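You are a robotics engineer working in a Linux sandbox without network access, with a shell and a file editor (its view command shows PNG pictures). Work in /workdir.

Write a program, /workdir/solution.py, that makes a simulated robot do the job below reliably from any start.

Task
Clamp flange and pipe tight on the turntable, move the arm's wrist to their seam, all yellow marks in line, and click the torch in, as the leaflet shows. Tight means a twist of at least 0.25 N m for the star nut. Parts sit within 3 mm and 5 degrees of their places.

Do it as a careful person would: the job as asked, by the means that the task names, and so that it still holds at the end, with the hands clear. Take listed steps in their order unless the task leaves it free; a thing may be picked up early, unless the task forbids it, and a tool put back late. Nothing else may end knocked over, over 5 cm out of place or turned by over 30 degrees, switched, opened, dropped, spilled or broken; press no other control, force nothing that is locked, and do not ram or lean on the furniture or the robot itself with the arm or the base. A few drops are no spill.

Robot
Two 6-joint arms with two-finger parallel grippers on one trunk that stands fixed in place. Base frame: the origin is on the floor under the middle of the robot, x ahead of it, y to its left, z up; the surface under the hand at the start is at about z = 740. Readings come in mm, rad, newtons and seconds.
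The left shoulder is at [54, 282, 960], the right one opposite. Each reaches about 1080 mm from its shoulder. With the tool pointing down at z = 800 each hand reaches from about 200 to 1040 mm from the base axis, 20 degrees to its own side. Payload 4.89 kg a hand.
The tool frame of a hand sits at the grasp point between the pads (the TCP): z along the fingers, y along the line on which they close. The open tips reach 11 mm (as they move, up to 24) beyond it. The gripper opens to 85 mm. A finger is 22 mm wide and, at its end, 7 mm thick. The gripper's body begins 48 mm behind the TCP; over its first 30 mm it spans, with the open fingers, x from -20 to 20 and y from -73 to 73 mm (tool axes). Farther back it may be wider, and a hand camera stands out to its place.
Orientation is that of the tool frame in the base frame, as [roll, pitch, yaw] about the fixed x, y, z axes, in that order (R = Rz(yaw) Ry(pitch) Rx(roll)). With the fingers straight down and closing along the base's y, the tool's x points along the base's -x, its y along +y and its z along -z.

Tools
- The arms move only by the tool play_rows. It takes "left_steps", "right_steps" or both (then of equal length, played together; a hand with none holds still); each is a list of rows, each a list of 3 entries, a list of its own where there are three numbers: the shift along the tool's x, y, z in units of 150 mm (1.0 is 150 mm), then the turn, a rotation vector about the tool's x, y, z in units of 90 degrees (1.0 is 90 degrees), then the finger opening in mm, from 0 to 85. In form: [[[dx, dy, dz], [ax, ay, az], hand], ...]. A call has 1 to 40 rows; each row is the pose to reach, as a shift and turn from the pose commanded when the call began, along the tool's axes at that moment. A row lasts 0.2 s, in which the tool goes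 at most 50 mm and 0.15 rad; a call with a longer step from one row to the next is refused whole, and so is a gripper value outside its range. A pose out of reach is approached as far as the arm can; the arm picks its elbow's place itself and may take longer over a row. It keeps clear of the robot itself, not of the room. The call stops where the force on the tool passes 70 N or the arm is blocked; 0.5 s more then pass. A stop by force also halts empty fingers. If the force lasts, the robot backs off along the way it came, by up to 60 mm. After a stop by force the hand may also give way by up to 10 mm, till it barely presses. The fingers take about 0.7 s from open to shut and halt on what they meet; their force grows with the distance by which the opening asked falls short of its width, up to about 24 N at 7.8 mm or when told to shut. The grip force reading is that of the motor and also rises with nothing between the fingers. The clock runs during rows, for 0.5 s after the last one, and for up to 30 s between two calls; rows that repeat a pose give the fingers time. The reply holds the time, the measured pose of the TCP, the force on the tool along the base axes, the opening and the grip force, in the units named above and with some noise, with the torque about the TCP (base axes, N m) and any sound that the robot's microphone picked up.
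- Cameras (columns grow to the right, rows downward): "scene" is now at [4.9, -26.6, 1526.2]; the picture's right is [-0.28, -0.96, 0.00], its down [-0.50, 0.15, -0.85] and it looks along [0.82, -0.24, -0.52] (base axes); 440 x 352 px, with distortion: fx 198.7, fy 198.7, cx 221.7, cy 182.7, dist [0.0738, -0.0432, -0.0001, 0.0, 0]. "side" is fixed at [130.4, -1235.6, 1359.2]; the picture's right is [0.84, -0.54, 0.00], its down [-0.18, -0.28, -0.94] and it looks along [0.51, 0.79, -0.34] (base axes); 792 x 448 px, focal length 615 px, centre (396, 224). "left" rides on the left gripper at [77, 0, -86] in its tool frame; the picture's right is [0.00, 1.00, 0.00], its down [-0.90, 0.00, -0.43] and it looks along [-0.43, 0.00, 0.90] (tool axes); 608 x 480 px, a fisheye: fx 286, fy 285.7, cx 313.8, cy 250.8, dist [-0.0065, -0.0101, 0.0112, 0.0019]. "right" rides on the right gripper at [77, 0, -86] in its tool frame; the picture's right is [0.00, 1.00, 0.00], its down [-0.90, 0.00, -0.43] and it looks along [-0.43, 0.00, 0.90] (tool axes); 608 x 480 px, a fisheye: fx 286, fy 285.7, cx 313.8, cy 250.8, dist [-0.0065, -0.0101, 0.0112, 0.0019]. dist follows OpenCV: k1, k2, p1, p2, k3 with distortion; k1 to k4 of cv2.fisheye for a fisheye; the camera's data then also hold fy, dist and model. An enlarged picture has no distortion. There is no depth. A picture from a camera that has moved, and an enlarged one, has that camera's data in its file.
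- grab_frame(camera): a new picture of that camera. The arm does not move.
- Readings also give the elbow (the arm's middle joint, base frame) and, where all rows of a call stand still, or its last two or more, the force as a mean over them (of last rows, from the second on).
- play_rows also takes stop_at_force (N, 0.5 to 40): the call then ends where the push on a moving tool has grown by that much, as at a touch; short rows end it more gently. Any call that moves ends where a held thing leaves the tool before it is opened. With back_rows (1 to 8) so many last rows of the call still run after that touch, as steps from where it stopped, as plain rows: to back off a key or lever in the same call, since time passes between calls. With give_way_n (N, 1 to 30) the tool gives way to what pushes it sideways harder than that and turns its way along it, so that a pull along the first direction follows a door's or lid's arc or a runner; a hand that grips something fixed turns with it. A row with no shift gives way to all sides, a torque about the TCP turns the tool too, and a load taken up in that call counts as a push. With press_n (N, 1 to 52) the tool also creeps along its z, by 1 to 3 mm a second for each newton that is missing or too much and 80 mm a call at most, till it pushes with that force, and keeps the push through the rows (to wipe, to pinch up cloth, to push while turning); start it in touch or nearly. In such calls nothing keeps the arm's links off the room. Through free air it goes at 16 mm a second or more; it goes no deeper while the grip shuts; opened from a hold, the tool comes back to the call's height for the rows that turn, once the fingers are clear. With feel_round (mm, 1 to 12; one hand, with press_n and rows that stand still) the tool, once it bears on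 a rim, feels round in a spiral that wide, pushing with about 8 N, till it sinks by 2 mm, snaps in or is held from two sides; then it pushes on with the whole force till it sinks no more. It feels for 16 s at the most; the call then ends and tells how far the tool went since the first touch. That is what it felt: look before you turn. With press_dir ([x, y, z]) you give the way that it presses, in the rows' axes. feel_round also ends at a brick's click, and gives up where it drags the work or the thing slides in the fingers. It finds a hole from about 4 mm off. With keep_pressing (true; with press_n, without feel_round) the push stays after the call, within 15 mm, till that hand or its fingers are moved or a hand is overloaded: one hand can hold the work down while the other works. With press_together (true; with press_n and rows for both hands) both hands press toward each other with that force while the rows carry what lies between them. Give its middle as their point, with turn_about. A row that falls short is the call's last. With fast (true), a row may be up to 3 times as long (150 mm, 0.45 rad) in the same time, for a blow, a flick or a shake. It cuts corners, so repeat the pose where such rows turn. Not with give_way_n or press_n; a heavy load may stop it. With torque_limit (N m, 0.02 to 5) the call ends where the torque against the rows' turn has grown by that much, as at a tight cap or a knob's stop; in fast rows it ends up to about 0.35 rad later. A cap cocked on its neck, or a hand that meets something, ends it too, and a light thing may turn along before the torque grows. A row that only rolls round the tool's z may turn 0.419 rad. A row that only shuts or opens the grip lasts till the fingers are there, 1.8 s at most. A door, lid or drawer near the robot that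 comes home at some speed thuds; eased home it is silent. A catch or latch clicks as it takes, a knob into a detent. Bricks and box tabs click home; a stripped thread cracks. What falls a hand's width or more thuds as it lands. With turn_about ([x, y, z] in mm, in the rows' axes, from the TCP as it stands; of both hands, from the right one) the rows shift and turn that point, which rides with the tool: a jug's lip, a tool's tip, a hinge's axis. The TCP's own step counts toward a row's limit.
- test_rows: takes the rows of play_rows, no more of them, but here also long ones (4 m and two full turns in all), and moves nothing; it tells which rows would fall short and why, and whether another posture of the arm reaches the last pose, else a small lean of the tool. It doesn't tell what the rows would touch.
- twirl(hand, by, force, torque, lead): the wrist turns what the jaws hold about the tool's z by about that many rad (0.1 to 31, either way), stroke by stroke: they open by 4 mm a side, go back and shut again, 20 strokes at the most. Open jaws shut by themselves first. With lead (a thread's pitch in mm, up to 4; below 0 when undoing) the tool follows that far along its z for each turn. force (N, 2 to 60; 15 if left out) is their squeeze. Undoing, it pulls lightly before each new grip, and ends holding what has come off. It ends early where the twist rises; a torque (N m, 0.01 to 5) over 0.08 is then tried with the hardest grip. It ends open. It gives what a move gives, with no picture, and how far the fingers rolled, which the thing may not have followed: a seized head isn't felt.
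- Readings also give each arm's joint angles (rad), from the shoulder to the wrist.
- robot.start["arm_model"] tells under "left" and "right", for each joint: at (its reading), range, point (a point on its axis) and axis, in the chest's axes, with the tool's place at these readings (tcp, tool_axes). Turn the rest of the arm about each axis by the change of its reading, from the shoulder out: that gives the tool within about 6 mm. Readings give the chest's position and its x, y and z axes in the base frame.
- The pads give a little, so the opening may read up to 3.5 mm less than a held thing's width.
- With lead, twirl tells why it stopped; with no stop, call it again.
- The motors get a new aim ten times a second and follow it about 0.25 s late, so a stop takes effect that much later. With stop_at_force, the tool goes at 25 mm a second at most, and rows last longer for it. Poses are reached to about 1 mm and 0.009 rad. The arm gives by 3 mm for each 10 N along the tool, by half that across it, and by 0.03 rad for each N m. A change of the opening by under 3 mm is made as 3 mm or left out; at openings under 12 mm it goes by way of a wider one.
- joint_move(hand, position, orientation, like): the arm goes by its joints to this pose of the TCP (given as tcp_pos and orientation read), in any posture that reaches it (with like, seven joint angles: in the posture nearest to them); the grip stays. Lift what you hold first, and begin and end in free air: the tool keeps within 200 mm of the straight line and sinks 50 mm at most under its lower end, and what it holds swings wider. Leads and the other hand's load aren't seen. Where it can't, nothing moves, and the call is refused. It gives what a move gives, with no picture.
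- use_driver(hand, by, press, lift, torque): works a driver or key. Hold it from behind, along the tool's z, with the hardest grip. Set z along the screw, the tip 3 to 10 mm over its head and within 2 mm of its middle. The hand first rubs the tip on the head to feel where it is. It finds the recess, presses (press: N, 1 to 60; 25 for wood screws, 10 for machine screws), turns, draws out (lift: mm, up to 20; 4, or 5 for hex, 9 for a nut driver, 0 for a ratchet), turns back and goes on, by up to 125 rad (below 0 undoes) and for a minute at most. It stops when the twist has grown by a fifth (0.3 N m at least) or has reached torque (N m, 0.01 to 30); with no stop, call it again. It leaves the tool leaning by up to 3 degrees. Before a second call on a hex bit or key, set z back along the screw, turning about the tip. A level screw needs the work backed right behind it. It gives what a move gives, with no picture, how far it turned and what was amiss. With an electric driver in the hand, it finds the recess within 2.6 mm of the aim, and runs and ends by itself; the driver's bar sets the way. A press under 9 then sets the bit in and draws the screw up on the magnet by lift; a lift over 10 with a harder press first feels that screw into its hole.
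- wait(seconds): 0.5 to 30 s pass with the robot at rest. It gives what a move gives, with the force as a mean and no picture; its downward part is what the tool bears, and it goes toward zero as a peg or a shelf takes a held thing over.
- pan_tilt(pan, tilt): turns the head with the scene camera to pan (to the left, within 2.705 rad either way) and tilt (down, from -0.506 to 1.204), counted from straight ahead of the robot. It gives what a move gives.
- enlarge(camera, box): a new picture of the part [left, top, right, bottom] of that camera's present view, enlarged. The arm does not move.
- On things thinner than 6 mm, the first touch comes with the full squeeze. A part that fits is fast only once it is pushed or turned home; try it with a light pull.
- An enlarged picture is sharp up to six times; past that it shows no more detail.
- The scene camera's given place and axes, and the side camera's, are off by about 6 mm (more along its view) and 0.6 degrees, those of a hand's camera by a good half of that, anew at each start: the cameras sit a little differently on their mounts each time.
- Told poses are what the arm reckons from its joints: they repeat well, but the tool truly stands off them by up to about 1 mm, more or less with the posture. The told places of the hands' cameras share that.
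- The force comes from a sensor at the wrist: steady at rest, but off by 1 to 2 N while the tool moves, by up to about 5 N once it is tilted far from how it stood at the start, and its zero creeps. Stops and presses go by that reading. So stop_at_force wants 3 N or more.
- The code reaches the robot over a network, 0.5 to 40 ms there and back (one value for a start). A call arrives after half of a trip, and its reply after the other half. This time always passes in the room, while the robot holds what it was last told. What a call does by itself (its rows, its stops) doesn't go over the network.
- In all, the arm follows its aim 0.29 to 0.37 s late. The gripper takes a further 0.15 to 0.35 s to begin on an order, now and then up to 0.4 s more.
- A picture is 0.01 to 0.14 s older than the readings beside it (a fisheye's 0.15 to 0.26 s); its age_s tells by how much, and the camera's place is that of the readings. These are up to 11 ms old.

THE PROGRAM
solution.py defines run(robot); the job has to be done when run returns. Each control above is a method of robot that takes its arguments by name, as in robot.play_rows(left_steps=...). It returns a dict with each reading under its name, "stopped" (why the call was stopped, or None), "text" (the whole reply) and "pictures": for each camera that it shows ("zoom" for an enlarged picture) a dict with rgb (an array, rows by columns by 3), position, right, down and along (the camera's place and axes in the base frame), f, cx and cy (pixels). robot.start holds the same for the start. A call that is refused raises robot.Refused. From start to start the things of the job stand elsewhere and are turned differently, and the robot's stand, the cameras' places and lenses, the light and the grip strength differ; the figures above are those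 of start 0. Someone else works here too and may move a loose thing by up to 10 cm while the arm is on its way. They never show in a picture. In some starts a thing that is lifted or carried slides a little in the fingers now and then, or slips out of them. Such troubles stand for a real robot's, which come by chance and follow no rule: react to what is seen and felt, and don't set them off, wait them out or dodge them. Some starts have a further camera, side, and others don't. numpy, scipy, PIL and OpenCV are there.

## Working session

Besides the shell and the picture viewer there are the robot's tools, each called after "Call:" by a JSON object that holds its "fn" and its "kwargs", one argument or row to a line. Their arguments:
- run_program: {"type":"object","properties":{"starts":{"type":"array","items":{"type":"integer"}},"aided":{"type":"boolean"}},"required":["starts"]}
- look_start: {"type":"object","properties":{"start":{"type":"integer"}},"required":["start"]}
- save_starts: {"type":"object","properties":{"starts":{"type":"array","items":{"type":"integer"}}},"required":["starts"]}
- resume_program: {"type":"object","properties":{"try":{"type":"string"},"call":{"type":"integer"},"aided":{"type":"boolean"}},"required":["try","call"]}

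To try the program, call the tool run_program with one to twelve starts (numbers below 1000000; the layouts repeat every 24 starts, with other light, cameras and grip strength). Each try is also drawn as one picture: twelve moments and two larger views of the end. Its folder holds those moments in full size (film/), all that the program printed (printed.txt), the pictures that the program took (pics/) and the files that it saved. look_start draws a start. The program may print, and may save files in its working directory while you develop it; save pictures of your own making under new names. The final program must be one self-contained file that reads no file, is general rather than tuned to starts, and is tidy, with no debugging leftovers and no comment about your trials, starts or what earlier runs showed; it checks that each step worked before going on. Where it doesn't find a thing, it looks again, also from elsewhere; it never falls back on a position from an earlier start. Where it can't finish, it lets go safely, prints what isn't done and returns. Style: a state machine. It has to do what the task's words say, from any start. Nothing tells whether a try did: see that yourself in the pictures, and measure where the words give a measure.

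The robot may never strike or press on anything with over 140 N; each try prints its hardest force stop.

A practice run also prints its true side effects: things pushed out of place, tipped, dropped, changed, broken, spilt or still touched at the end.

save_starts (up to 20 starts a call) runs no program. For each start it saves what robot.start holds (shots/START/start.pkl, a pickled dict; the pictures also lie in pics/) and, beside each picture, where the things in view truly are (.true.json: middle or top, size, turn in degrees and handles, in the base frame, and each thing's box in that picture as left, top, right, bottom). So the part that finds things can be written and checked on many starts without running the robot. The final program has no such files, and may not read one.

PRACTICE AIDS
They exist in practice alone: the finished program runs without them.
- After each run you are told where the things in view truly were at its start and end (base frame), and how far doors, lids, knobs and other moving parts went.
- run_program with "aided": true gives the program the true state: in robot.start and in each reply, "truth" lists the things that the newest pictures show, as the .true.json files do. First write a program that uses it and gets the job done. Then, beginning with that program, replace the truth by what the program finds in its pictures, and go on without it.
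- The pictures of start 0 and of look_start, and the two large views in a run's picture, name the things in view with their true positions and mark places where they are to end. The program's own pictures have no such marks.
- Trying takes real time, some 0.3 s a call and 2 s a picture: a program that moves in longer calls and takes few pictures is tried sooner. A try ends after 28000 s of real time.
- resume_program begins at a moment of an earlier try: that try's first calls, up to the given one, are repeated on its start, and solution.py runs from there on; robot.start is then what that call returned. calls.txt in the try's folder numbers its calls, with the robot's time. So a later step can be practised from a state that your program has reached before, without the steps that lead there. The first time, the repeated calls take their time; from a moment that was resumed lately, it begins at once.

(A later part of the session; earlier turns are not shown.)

View /workdir/my/show.png

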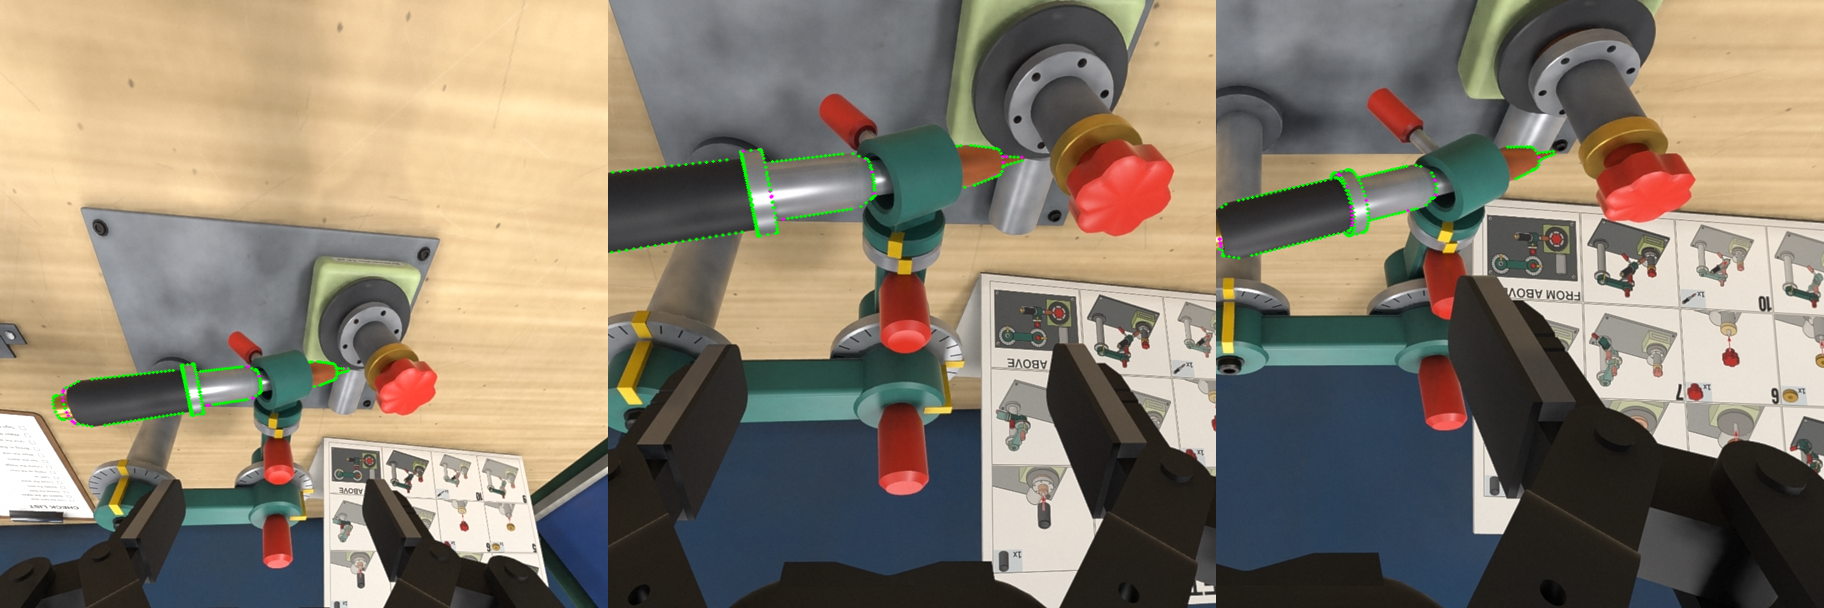

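```bash
cd /workdir && ls && wc -l src/*.py && cat src/g_job.py
```

```text
bak
dev
lst.py
mont.py
my
pics
runs
shots
solution.py
src
start0
  246 src/a_geometry.py
  176 src/b_models.py
  191 src/c_vision.py
  302 src/d_scene.py
  175 src/e_hand.py
  310 src/f_planning.py
  422 src/g_job.py
 1822 total
# ---------------------------------------------------------------------------- the job

NUT_TORQUE = 0.4        # N m
THREAD_PITCH = 1.5
JOINT_SLACK = 1.5       # how far from its mark a joint may be seen to stand
MOST_ATTEMPTS = 24      # at any one step


class Job:
    """The state machine. Each state is a method that returns the next one, or None at the end."""

    def __init__(self, robot):
        self.robot = robot
        self.right, self.left = Hand(robot, "right"), Hand(robot, "left")
        self.scene = self.planner = None
        self.step = None            # the thing or joint that is being worked on
        self.grasp = self.place = None
        self.attempts, self.searches = collections.Counter(), collections.Counter()
        self.fastened = set()       # the nut once it is tight, the torch once it has clicked
        self.arm_in_doubt = False   # whether a mishap may have moved the teaching arm

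    def run(self):
        state = self.survey
        while state:
            note("==", state.__name__, self.step and self.step.name, state)
            try:
                state = state()
            except (Mishap, self.robot.Refused) as mishap:
                print("Trouble:", mishap)
                self.attempts[self.step] += 1
                if state == self.finish:
                    break
                state = self.recover if self.scene and self.attempts[self.step] <= MOST_ATTEMPTS else self.finish
        if undone := self.undone():
            print("Not done:", ", ".join(step.name for step in undone))

    def undone(self):
        """The leaflet's steps that are still to do, in their order."""
        steps = [*PARTS, WRIST, FOREARM, UPPER_ARM, TORCH]
        if not self.scene:
            return steps
        return [step for step in steps if not (abs(self.scene.rig.angles[step.index] - step.goal) < JOINT_SLACK
                                               if step in JOINTS else step in self.scene.fitted)]

    # helpers

    def park(self, hand):
        goal = hand.leaning(on_bench([500, -450 * hand.inward], 380), 0)
        if length(hand.aim.p - goal.p) > 20:
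            hand.travel(*(self.planner.route(hand, goal) if self.planner else [goal]))

    def go(self, hand, goal, grip=None):
        """Takes the hand to the goal by a free route, with the other hand out of the way."""
        self.park(self.left if hand is self.right else self.right)
        hand.grip = hand.grip if grip is None else grip
        hand.travel(*self.planner.route(hand, goal), step=30 if hand.load else 45)

    def lookout(self, x, y, height=390, lean=20):
        """A pose from which a hand's camera overlooks the bench ahead of that point of the rig."""
        return Pose(on_bench(self.scene.rig.base.at([x, y, 0]), height), turn(Y, -lean) @ DOWN)

    def overlook(self, hand, x, y):
        self.go(hand, self.lookout(x, y), grip=85)
        return hand.look()

    @staticmethod
    def shut_on(hand, width, name):
        hand.set_fingers(0)
        if abs(hand.opening - width) > 5:
            raise Mishap(f"the fingers didn't close on the {name}")

    def lift(self, hand):
        """Lifts the load off the bench, or draws it off the stud or out of the socket."""
        thing, held, tool = hand.load.thing, hand.aim @ hand.load.pose, hand.aim
        rest = way_out(thing) - self.scene.gap(thing, held)
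        if rest > 2:
            if thing is TORCH:
                socket = self.scene.rig.socket
                tool = tool.shifted(held.R @ (held.local(socket.p) * [1, 1, 0])).turned(swing(held.z, socket.z), socket.p)
            hand.travel(tool, self.planner.withdrawn(tool, hand.load, rest), step=10, stop_at_force=20)
        elif tool.p[2] < BENCH + HOVER + 20:
            hand.travel(tool.shifted(HOVER * Z), step=20)

    def line_up(self, mate):
        """Holds the load on the axis of its seat. Gives the tool's seated pose and how far short to stop."""
        hand, load = self.right, self.right.load
        seat, out = self.scene.seat(load.thing), way_out(load.thing)
        for _ in range(4):
            if not (delivery := self.planner.delivery(load)):
                raise Mishap(f"the {load.thing.name} can't be fitted in this grip")
            self.go(hand, self.planner.withdrawn(delivery[0], load, out))
            before = load.pose
            view = hand.look_at((hand.pose @ before).at(load.thing.middle - 6 * Z), load.thing.radius + 18)
            offset = self.scene.measure_load(view, load, mate)
            if length(load.pose.p - before.p) < 4 and angle_between(load.pose.z, before.z) < 5:
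                break
        held = hand.pose @ load.pose
        seated = hand.pose.turned(swing(held.z, seat.z), held.p).shifted(seat.p + offset - held.p)
        hand.travel(*(self.planner.withdrawn(seated, load, out + k) for k in (4, -6)), step=10)
        return seated, delivery[1]

    def look_at_arm(self):
        """Reads the joints from where the hand is, or else from a better place. True if they stand as believed."""
        hand, rig, self.arm_in_doubt = self.right, self.scene.rig, False
        middle = (rig.socket.p + rig.fore.at(200 * Z)) / 2

        def as_believed(angles):
            return angles is not None and np.abs(angles - rig.angles).max() < JOINT_SLACK

        if length(hand.aim.p - middle) < 220 and as_believed(self.scene.read_joints(hand.look_at(middle, 110))):
            return True
        x, y, _ = rig.base.local(rig.socket.p)
        lookouts = [self.lookout(x - back, y + aside, height=300, lean=25)
                    for aside in (-100, -180, 60) for back in (110, 40)]
        knob = rig.knobs[WRIST.index].at(WRIST_KNOB.cloud())
        lookouts.sort(key=lambda pose: hidden(knob, pose.at(CAMERA.p), self.scene.visible()).mean() > 0.6)
        for lookout in (pose for pose in lookouts if hand.reaches(pose)):
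            self.go(hand, lookout, grip=85)
            if (angles := self.scene.read_joints(hand.look_at(middle, 130))) is not None:
                self.scene.set_joints(angles)
                return as_believed(angles)
        raise Mishap("the teaching arm isn't to be seen")

    def sight_in(self, hand, overview, rig_doubt):
        """Calibrates the hand's camera by the overview and three views of the turntable. Gives the rig as seen."""
        rig, views = self.scene.rig, [overview]
        ways = [hand.leaning(rig.stud.at(270 * Z), lean).z for lean in (20, 30, 40, 50)]
        for roll in (-60, 0, 60):
            poses = [hand.rolled(rig.stud.at(110 * Z) - 170 * z, z, roll) for z in ways]
            if pose := next((pose for pose in poses if hand.reaches(pose)), None):
                self.go(hand, pose)
                views += [hand.look(), hand.look_at(rig.stud.at(100 * Z), 85)]
        rig = calibrate(hand, views[:1] + views[1::2], rig, rig_doubt)
        rig = calibrate(hand, views, rig, rig_doubt / 3)
        note("calibrated", hand.side, hand.mount.round(2).tolist(), rig.base.p.round(2).tolist(), rig.base.x.round(4).tolist())
        return rig

    # states: finding things

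    def survey(self):
        """Finds the rig and the torch stand, and how the hands' cameras sit on their mounts."""
        right, left = self.right, self.left
        self.park(left)
        for y in (-420, -150, -620, 50):
            right.travel(right.leaning(on_bench([650, y], 400), 20), grip=85)
            view = right.look()
            if rig := find_rig(view):
                break
        else:
            return self.finish
        right.grey = plate_colour(view, rig)
        self.scene = Scene(rig)
        self.planner = Planner(self.scene, right, left)
        self.scene.search(right, right.look(), STAND)
        self.scene.rig = self.sight_in(right, view, rig_doubt=8)
        self.look_at_arm()
        view = self.overlook(left, -280, 480)
        left.grey = plate_colour(view, self.scene.rig)
        self.sight_in(left, view, rig_doubt=2)
        return self.take_stock

    def take_stock(self):
        """Finds the torch stand, the leaflet and the things that lie about."""
        scene, unseen = self.scene, []
        for hand, y, things in ((self.right, -120, [STAND, TORCH]), (self.right, 240, PARTS), (self.left, 480, [])):
            view = self.overlook(hand, -280, y)
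            if y > 0 and not scene.leaflet:
                scene.find_leaflet(view)
            unseen = [thing for thing in unseen + things if not scene.search(hand, view, thing)]
            if y > 0 and scene.leaflet and not unseen:
                break
        return self.next_step

    def next_step(self):
        """Picks the leaflet's next step. A torch that is lost or stuck in the socket is seen to before any joint."""
        scene = self.scene
        if self.arm_in_doubt:
            self.look_at_arm()
        if not (undone := self.undone()):
            return self.finish
        lost = self.attempts[TORCH] and TORCH in undone and TORCH not in scene.loose
        step = self.step = TORCH if lost or TORCH_IN <= scene.torch_gap() < np.inf else undone[0]
        self.attempts[step] += 1
        if self.attempts[step] > MOST_ATTEMPTS:
            return self.finish
        if step in JOINTS:
            return self.turn_joint
        if step not in scene.loose:
            return self.find
        gap = scene.gap(step, scene.loose[step])
        if step is NUT and gap < 15:
            return self.regrip_nut
        if step is TORCH and gap < TORCH_IN:
            return self.check_seat if TORCH in self.fastened else self.click_in
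        return self.approach

    def find(self):
        """Looks for the thing from one place after another, and at last at its seat."""
        thing, right, left = self.step, self.right, self.left
        lookouts = [(right, -280, 240), (left, -280, 480), (right, -280, -120), (right, -170, 60), (right, -170, -260)]
        if thing is TORCH:
            lookouts = [lookouts[k] for k in (2, 4, 3, 0, 1)]
        first = self.searches[thing] % len(lookouts)
        self.searches[thing] += 1
        for hand, x, y in lookouts[first:] + lookouts[:first]:
            view = self.overlook(hand, x, y)
            self.scene.review(hand, view)
            if self.scene.search(hand, view, thing, thorough=True):
                return self.next_step
        self.attempts[thing] += 4
        return self.check_seat

    # states: taking things

    def approach(self):
        """Brings a hand over the thing and makes sure that it still lies there."""
        thing, looked = self.step, None
        due = thing is self.undone()[0]
        for looks in range(5):
            self.grasp, self.place = due and self.planner.final_grasp(thing, self.scene.loose[thing]), None
            if not self.grasp:
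                self.grasp, self.place = self.planner.transfer(thing)
            hand, hover = self.grasp.hand, self.grasp.pose.shifted(HOVER * Z)
            if looked is hand and length(hover.p - hand.aim.p) < 12 and angle_of(hover.R.T @ hand.aim.R) < 16:
                hand.travel(hover, grip=self.grasp.opening)
                return self.pick
            self.go(hand, hover, grip=self.grasp.opening)
            if looked is hand and looks > 2:
                return self.pick
            expected, looked = self.scene.loose.pop(thing), hand
            if self.scene.gap(thing, expected) < np.inf:
                found = self.scene.find_at_seat(hand.look_at(expected.at(thing.middle), thing.radius + 22), thing)
            else:
                found = self.scene.inspect(hand, thing, expected) or self.scene.search(hand, hand.look(), thing)
            if not found:
                break
        return self.next_step

    def pick(self):
        grasp, thing = self.grasp, self.step
        hand = grasp.hand
        self.scene.loose.pop(thing)
        hand.move(grasp.pose, step=10, stop_at_force=6)
        if length(hand.pose.p - grasp.pose.p) > 4:
            raise Mishap(f"the fingers met something on their way to the {thing.name}")
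        grasp.load.pose = hand.pose.inverse() @ grasp.pose @ grasp.load.pose
        self.shut_on(hand, grasp.load.width, thing.name)
        hand.load = grasp.load
        self.lift(hand)
        return self.set_down if self.place else self.insert if thing is TORCH else self.thread

    def set_down(self):
        """Sets the thing down where the right hand can take it anew."""
        hand = self.grasp.hand
        load = hand.load
        self.go(hand, self.place.shifted(HOVER * Z))
        hand.travel(self.place.shifted(22 * Z), step=20)
        hand.move(self.place.shifted(-4 * Z), step=4, stop_at_force=4)
        self.scene.loose[load.thing] = (self.place @ load.pose).shifted((hand.pose.p - self.place.p) * [1, 1, 0])
        hand.set_fingers(min(load.width + 18, 85))
        hand.travel(self.place.shifted(HOVER * Z), step=25)
        return self.next_step

    # states: the turntable

    def thread(self):
        """Slides the part down the stud onto its seat."""
        hand, part, load = self.right, self.step, self.right.load
        mate = placed([TURNTABLE], self.scene.rig.stud) + self.scene.stack()
        for attempt in range(4):
            seated, short = self.line_up(mate)
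            rest = STUD_TOP - 4.5 - part.seat if part is NUT else short
            bottom = self.planner.withdrawn(seated, load, short or rest - 3)
            hand.move(bottom, step=5, stop_at_force=9)
            if attempt and hand.pose.p[2] - seated.p[2] > rest + 3:
                hand.move(hand.aim, rest=2, press_n=10, feel_round=3, press_dir=(hand.aim.R.T @ -Z).tolist())
                hand.move(bottom.shifted((hand.aim.p - bottom.p) * [1, 1, 0]), step=5, stop_at_force=9)
            note("thread: above seat", round(hand.pose.p[2] - seated.p[2], 1), "short", short, "side", (hand.pose.p - seated.p)[:2])
            if hand.pose.p[2] - seated.p[2] < rest + 3:
                if part is NUT:
                    return self.tighten
                hand.set_fingers(min(part.width + 16, 85))
                hand.travel(seated.shifted(way_out(part) * Z), step=25)
                return self.check_seat
            self.lift(hand)
        raise Mishap(f"the {part.name} doesn't go onto the stud")

    def regrip_nut(self):
        """Brings the open fingers round the nut that sits on the stud."""
        hand, nut = self.right, self.scene.loose[NUT]
        tool = hand.rolled(gripping(nut, *NUT.grips[0], NUT.width).p, -Z)
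        self.go(hand, hand.eased(tool.shifted(40 * Z), nut.p), grip=62)
        if hand.move(hand.eased(tool, nut.p), step=10, stop_at_force=6):
            raise Mishap("the fingers met something on their way to the star nut")
        return self.tighten

    def tighten(self):
        hand = self.right
        hand.load = None
        for _ in range(4):
            hand.read(self.robot.twirl(hand=hand.side, by=25, force=20, torque=NUT_TORQUE, lead=THREAD_PITCH))
            note(hand.reply["text"])
            hand.aim, hand.grip = hand.pose, round(hand.opening)
            if stop := hand.reply["stopped"]:
                if "twist" in stop:
                    self.fastened.add(NUT)
                hand.set_fingers(60)
                break
        hand.travel(hand.eased(hand.aim.shifted(45 * Z), hand.aim.p), step=25)
        return self.check_seat

    def check_seat(self):
        """Sees whether the thing is home."""
        hand, thing = self.right, self.step
        if thing is TORCH:
            self.look_at_arm()
        seat = self.scene.seat(thing)
        lookout = hand.leaning(on_bench(seat.p, 265 if thing is TORCH else 215), 20)
        if length(hand.aim.p - lookout.p) > 70 or hand.opening < 40:
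            self.go(hand, lookout, grip=85)
        if self.scene.find_at_seat(hand.look_at(seat.at(thing.middle), thing.radius + 30), thing):
            home = self.scene.gap(thing, self.scene.loose[thing]) < (TORCH_IN if thing is TORCH else 2.5)
            if home and (thing in self.fastened or thing not in (NUT, TORCH)):
                del self.scene.loose[thing]
                self.scene.fitted.append(thing)
        return self.next_step

    # states: the teaching arm

    def turn_joint(self):
        """Turns the joint by its knob until it clicks in at its mark."""
        hand, joint = self.right, self.step
        tool, start = self.planner.knob_path(joint), self.scene.rig.angles[joint.index]
        way = np.sign(joint.goal - start)
        hover = tool(start).shifted(-HOVER * tool(start).z)
        self.go(hand, hover, grip=joint.width + 22)
        if not self.look_at_arm():
            return self.next_step
        self.go(hand, hover, grip=joint.width + 22)
        if hand.move(tool(start), step=10, stop_at_force=8):
            raise Mishap(f"the fingers met something on their way to the {joint.name}'s knob")
        self.shut_on(hand, joint.width, "knob")
        if len(angles := np.arange(start, joint.goal - 5 * way, 3 * way)) > 1:
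            hand.follow([tool(angle) for angle in angles[1:]], stop_at_force=30)
        for beyond in np.arange(4) + joint.lag:
            hand.move(tool(joint.goal + way * beyond), step=3, rest=1, stop_at_force=30)
            if hand.heard("click"):
                break
        self.scene.set_joints(self.scene.rig.bent(joint, joint.goal).angles)
        hand.move(tool(joint.goal), step=3)
        hand.set_fingers(joint.width + 22)
        hand.travel(tool(joint.goal).shifted(-HOVER * hand.aim.z), step=25)
        self.look_at_arm()
        return self.next_step

    def insert(self):
        """Slides the torch into the socket as far as it goes freely."""
        hand, load, socket = self.right, self.right.load, self.scene.rig.socket
        for _ in range(3):
            seated, _ = self.line_up(placed([SOCKET], socket))
            hand.move(seated, step=5, stop_at_force=7)
            note("insert: gap", self.scene.gap(TORCH, hand.pose @ load.pose))
            if self.scene.gap(TORCH, hand.pose @ load.pose) < 5:
                hand.set_fingers(load.width + 16)
                self.scene.loose[TORCH] = self.scene.seat(TORCH)
                hand.travel(hand.aim.shifted(-HOVER * hand.aim.z), step=25)
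                return self.check_seat
            self.lift(hand)
        raise Mishap("the torch doesn't go into the socket")

    def click_in(self):
        """Pushes on the torch's collar until it snaps home."""
        hand, tool = self.right, self.planner.press_pose()
        self.go(hand, tool.shifted(30 * Z), grip=0)
        hand.move(tool.shifted(-4 * Z), step=3, stop_at_force=4)
        for force in range(24, 41, 4):
            hand.move(hand.aim, rest=4, press_n=force)
            if hand.heard("snap"):
                self.fastened.add(TORCH)
                break
        hand.move(hand.aim.shifted(50 * Z), step=10)
        return self.check_seat

    # states: trouble, and the end

    def recover(self):
        """Frees the hands after a mishap."""
        scene, step = self.scene, self.step
        self.arm_in_doubt = step in (*JOINTS, TORCH)
        for hand in (self.right, self.left):
            if load := hand.load:
                self.lift(hand)
                places = (self.planner.placement(hand, load, tilt, hand.aim.p) for tilt in load.thing.rests)
                self.place = next(filter(None, places), None)
                return self.set_down if self.place else self.finish
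            if hand.slipped_at and step is TORCH:
                scene.loose[TORCH] = hand.slipped_at
            hand.slipped_at = None
            if hand.aim.p[2] < BENCH + 320:
                hand.set_fingers(max(hand.grip, min(hand.opening + 20, 85)))
                hand.move(hand.aim.shifted(-40 * hand.aim.z), step=15, stop_at_force=15)
        if not step:
            return self.survey
        if step in JOINTS:
            return self.next_step
        if step in scene.loose and scene.gap(step, scene.loose[step]) == np.inf:
            del scene.loose[step]
        near = length(self.right.aim.p - scene.seat(step).p) < way_out(step) + 150
        return self.check_seat if near else self.next_step

    def finish(self):
        """Lowers whatever is still held until it stands on something, and takes the hands clear."""
        for hand in (self.right, self.left):
            if load := hand.load:
                hand.move(hand.aim.shifted((BENCH - hand.aim.p[2]) * Z), step=5, stop_at_force=5)
                hand.set_fingers(min(load.width + 18, 85))
                hand.travel(hand.aim.shifted(HOVER * Z), step=25)
            self.park(hand)


def run(robot):
    Job(robot).run()
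```

```bash
cd /workdir && cat dev/build.py dev/drop.py dev/wrap.py dev/final.py dev/brief.sh dev/gist.sh; ls runs | tail -30
```

```text
# python dev/build.py [state-file] [extra.py]
import sys,glob,base64,os
s=''.join(open(f).read() for f in sorted(glob.glob('/workdir/src/[a-z]_*.py')))+open('/workdir/dev/wrap.py').read()
for a in sys.argv[1:]:
    if a.endswith('.pkl'):
        n=os.path.basename(a)[1:-4].split('_',1); s+=f'\nRESUME=({int(n[0])},{n[1]!r},{base64.b64encode(open(a,"rb").read())!r})\n'
    else: s+='\n'+open(a).read()
open('/workdir/solution.py','w').write(s); compile(s,'s','exec')

# ---- development: lets each thing fall once on its way, to practise picking it up again
import random
DROPPED=collections.Counter(); RNG=random.Random(); DROPS=1; WHICH=None
_play=Hand.play
def _dropping(self,poses,**o):
    if not DROPPED: RNG.seed(repr(self.robot.start['right_tcp_pos'])+SALT); DROPPED[None]=1
    t=self.load and self.load.thing
    if t and DROPPED[t]<DROPS and (WHICH is None or t.name in WHICH) and not o and len(poses)>=4 and length((poses[-1].p-self.aim.p)[:2])>60:
        n=len(poses); k=RNG.randint(1,max(n-4,1)); DROPPED[t]+=1; note('DROP',t.name,'row',k,'of',n,poses[k].p-740*Z)
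        steps=[self.aim.inverse()@p for p in poses[:k+3]]
        rows=[[(s.p/150).tolist(),(Rotation.from_matrix(s.R).as_rotvec(degrees=True)/90).tolist(),0. if i<k else min(self.load.width+22,85.)] for i,s in enumerate(steps)]
        self.read(self.robot.play_rows(**{self.side+'_steps':rows})); self.aim=self.pose
        return _play(self,[self.aim])
    return _play(self,poses,**o)
Hand.play=_dropping
SALT='c'
# ---- development wrapper: logging, saving of pictures and of the job's state
import pickle, time, io, base64, traceback
np.set_printoptions(precision=1,suppress=True,linewidth=200)
COUNT=[0]; CALLS=[0]; RESUME=None; STOP=None
_LOG=open('log.txt','w',buffering=1); _print=print
def _shared():
    d={k:v for k,v in globals().items() if isinstance(v,(Thing,Joint,Lathe,Block))}
    for k,v in list(d.items()):
        if isinstance(v,Thing): d.update({f'{k}.{i}':s for i,s in enumerate(v.shapes)})
    return d
class _P(pickle.Pickler):
    def persistent_id(s,o):
        if isinstance(o,_Robot): return 'robot'
        if isinstance(o,type) and o.__name__ in ('Job','Hand','Scene','Planner','Pose','Rig','Load','Grasp'): return 'class.'+o.__name__
        if isinstance(o,np.ndarray) and o.ndim==3 and o.shape[0]>100: return 'rgb'
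        return s.ids.get(id(o))
def _dump(job):
    b=io.BytesIO(); p=_P(b); p.ids={id(v):k for k,v in _shared().items()}; p.dump(job); return b.getvalue()
def _load(data,robot):
    u=type('U',(pickle.Unpickler,),{'persistent_load':lambda s,k: robot if k=='robot' else np.zeros((480,608,3),np.uint8) if k=='rgb' else globals()[k[6:]] if k.startswith('class.') else _shared()[k]})(io.BytesIO(data))
    return u.load()
def note(*a):
    if a[0]=='==':
        job=a[3].__self__; a=(*a[:3],f'call {CALLS[0]}')
        if job.scene: open(f's{CALLS[0]:03d}_{a[1]}.pkl','wb').write(_dump(job))
        if STOP and STOP(job,a[1]): raise SystemExit
    _print(*a,file=_LOG)
def print(*a): _print(*a); note('>>',*a)
class _Robot:
    def __init__(s,r): s._r=r; s.start=r.start; s.Refused=r.Refused
    def __getattr__(s,k):
        def f(**kw):
            r=getattr(s._r,k)(**kw); CALLS[0]+=1; return r
        return f
def _log(h,tag):
    r=h.reply; extra=[l for l in r['text'].split('\n') if not l.startswith(('left','right_','right joints','right mean','chest','head','time_s','stops so far'))]
    note(f"{CALLS[0]:3d} {r['time_s']:6.1f} {h.side[0]}",h.pose.p-Z*740,'z',np.round(h.pose.z,2).tolist(),'q6 %.0f'%h.roll(h.pose),'F',h.force,'T',np.round(h.torque,2).tolist(),'op',h.opening,' '.join(extra)[:300])
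_read=Hand.read
def _r(self,reply):
    _read(self,reply); _log(self,'')
Hand.read=_r
def _saver(f):
    def g(self,*a,**k):
        v=f(self,*a,**k); COUNT[0]=CALLS[0]
        p=dict(v.lens,tool=(v.tool.p,v.tool.R),opening=self.opening,mount=self.mount,grey=self.grey,side=self.side)
        ok,buf=cv2.imencode('.png',p.pop('rgb')[...,::-1]); p['png']=buf.tobytes()
        pickle.dump(p,open(f'v{COUNT[0]:03d}.pkl','wb')); note(f'       view {COUNT[0]} {f.__name__} {self.side}')
        return v
    return g
Hand.look=_saver(Hand.look); Hand.look_at=_saver(Hand.look_at)
def run(robot):
    robot=_Robot(robot)
    try:
        if RESUME:
            CALLS[0]=RESUME[0]; job=_load(base64.b64decode(RESUME[2]),robot); job.survey=getattr(job,RESUME[1])
        else: job=Job(robot)
        job.run()
        _print('end: attempts',{k and k.name:v for k,v in job.attempts.items() if v>1})
    except SystemExit: _print('stopped')
    except Exception: note(traceback.format_exc()); raise
# writes the final program: the sources without the development notes
import ast,glob,sys
s=''.join(open(f).read() for f in sorted(glob.glob('/workdir/src/[a-z]_*.py'))); L=s.split('\n'); drop=set()
for n in ast.walk(ast.parse(s)):
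    if isinstance(n,ast.Expr) and isinstance(n.value,ast.Call) and getattr(n.value.func,'id',None)=='note': drop|=set(range(n.lineno-1,n.end_lineno))
s='\n'.join(l for i,l in enumerate(L) if i not in drop); compile(s,'s','exec'); assert 'note(' not in s
open(sys.argv[1],'w').write(s)
for i,l in enumerate(s.split('\n')):
    if len(l)>120: print('long',i+1,len(l),l.strip()[:70])
t=ast.parse(s); import re,collections
words=collections.Counter(re.findall(r'\w+',s))
for n in ast.walk(t):
    name=n.name if isinstance(n,(ast.FunctionDef,ast.ClassDef)) else n.id if isinstance(n,ast.Name) else n.attr if isinstance(n,ast.Attribute) and isinstance(n.ctx,ast.Store) else None
    if name and words[name]==1 and not (isinstance(n,ast.Name) and isinstance(n.ctx,ast.Load)): print('used once',name,n.lineno)
for f in ast.walk(t):
    if isinstance(f,ast.FunctionDef):
        st={n.id for n in ast.walk(f) if isinstance(n,ast.Name) and isinstance(n.ctx,ast.Store)}|{a.arg for a in f.args.args}|{h.name for h in ast.walk(f) if isinstance(h,ast.ExceptHandler) and h.name}; ld={n.id for n in ast.walk(f) if isinstance(n,ast.Name) and isinstance(n.ctx,ast.Load)}
        if u:=st-ld-{'_','self'}: print('unused in',f.name,u)
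print(len(s.split('\n')),'lines')
# brief.sh run-dir [pattern to start from]
awk -v p="${2:-.}" '$0~p{f=1} f' runs/$1/log.txt | grep -v "view " | sed -E 's/np.float32//g; s/; the commanded.*//; s/ T \[[^]]*\]//; s/stopped in row ([0-9]+) \([a-z]+ hand\):/STOP\1/; s/the force on the tool changed by as much as was asked//' | cut -c1-170
# gist.sh run [from-pattern]: states, sightings and mishaps only
awk -v p="${2:-DROP}" '$0~p{f=1} f' runs/$1/log.txt | grep -E "^(==|!!|DROP|identify|at seat|load|thread|insert|>>|Trace|  File|[A-Za-z]*Error)|heard|stopped" | grep -v "== next_step" | sed -E 's/np.float32//g; s/; the commanded.*//; s/ T \[[^]]*\]//; s/stopped in row ([0-9]+) \([a-z]+ hand\):/STOP\1/; s/the force on the tool changed by as much as was asked//' | cut -c1-${3:-150}
031_start1049
031_start1052
031_start1065
031_start1068
031_start1071
031_start96
032_start108
032_start109
032_start110
032_start111
032_start112
032_start113
032_start114
032_start115
032_start116
032_start117
032_start118
032_start119
033_start116
033_start121
033_start122
033_start123
033_start124
033_start125
033_start126
033_start127
033_start128
033_start129
033_start130
033_start131
```

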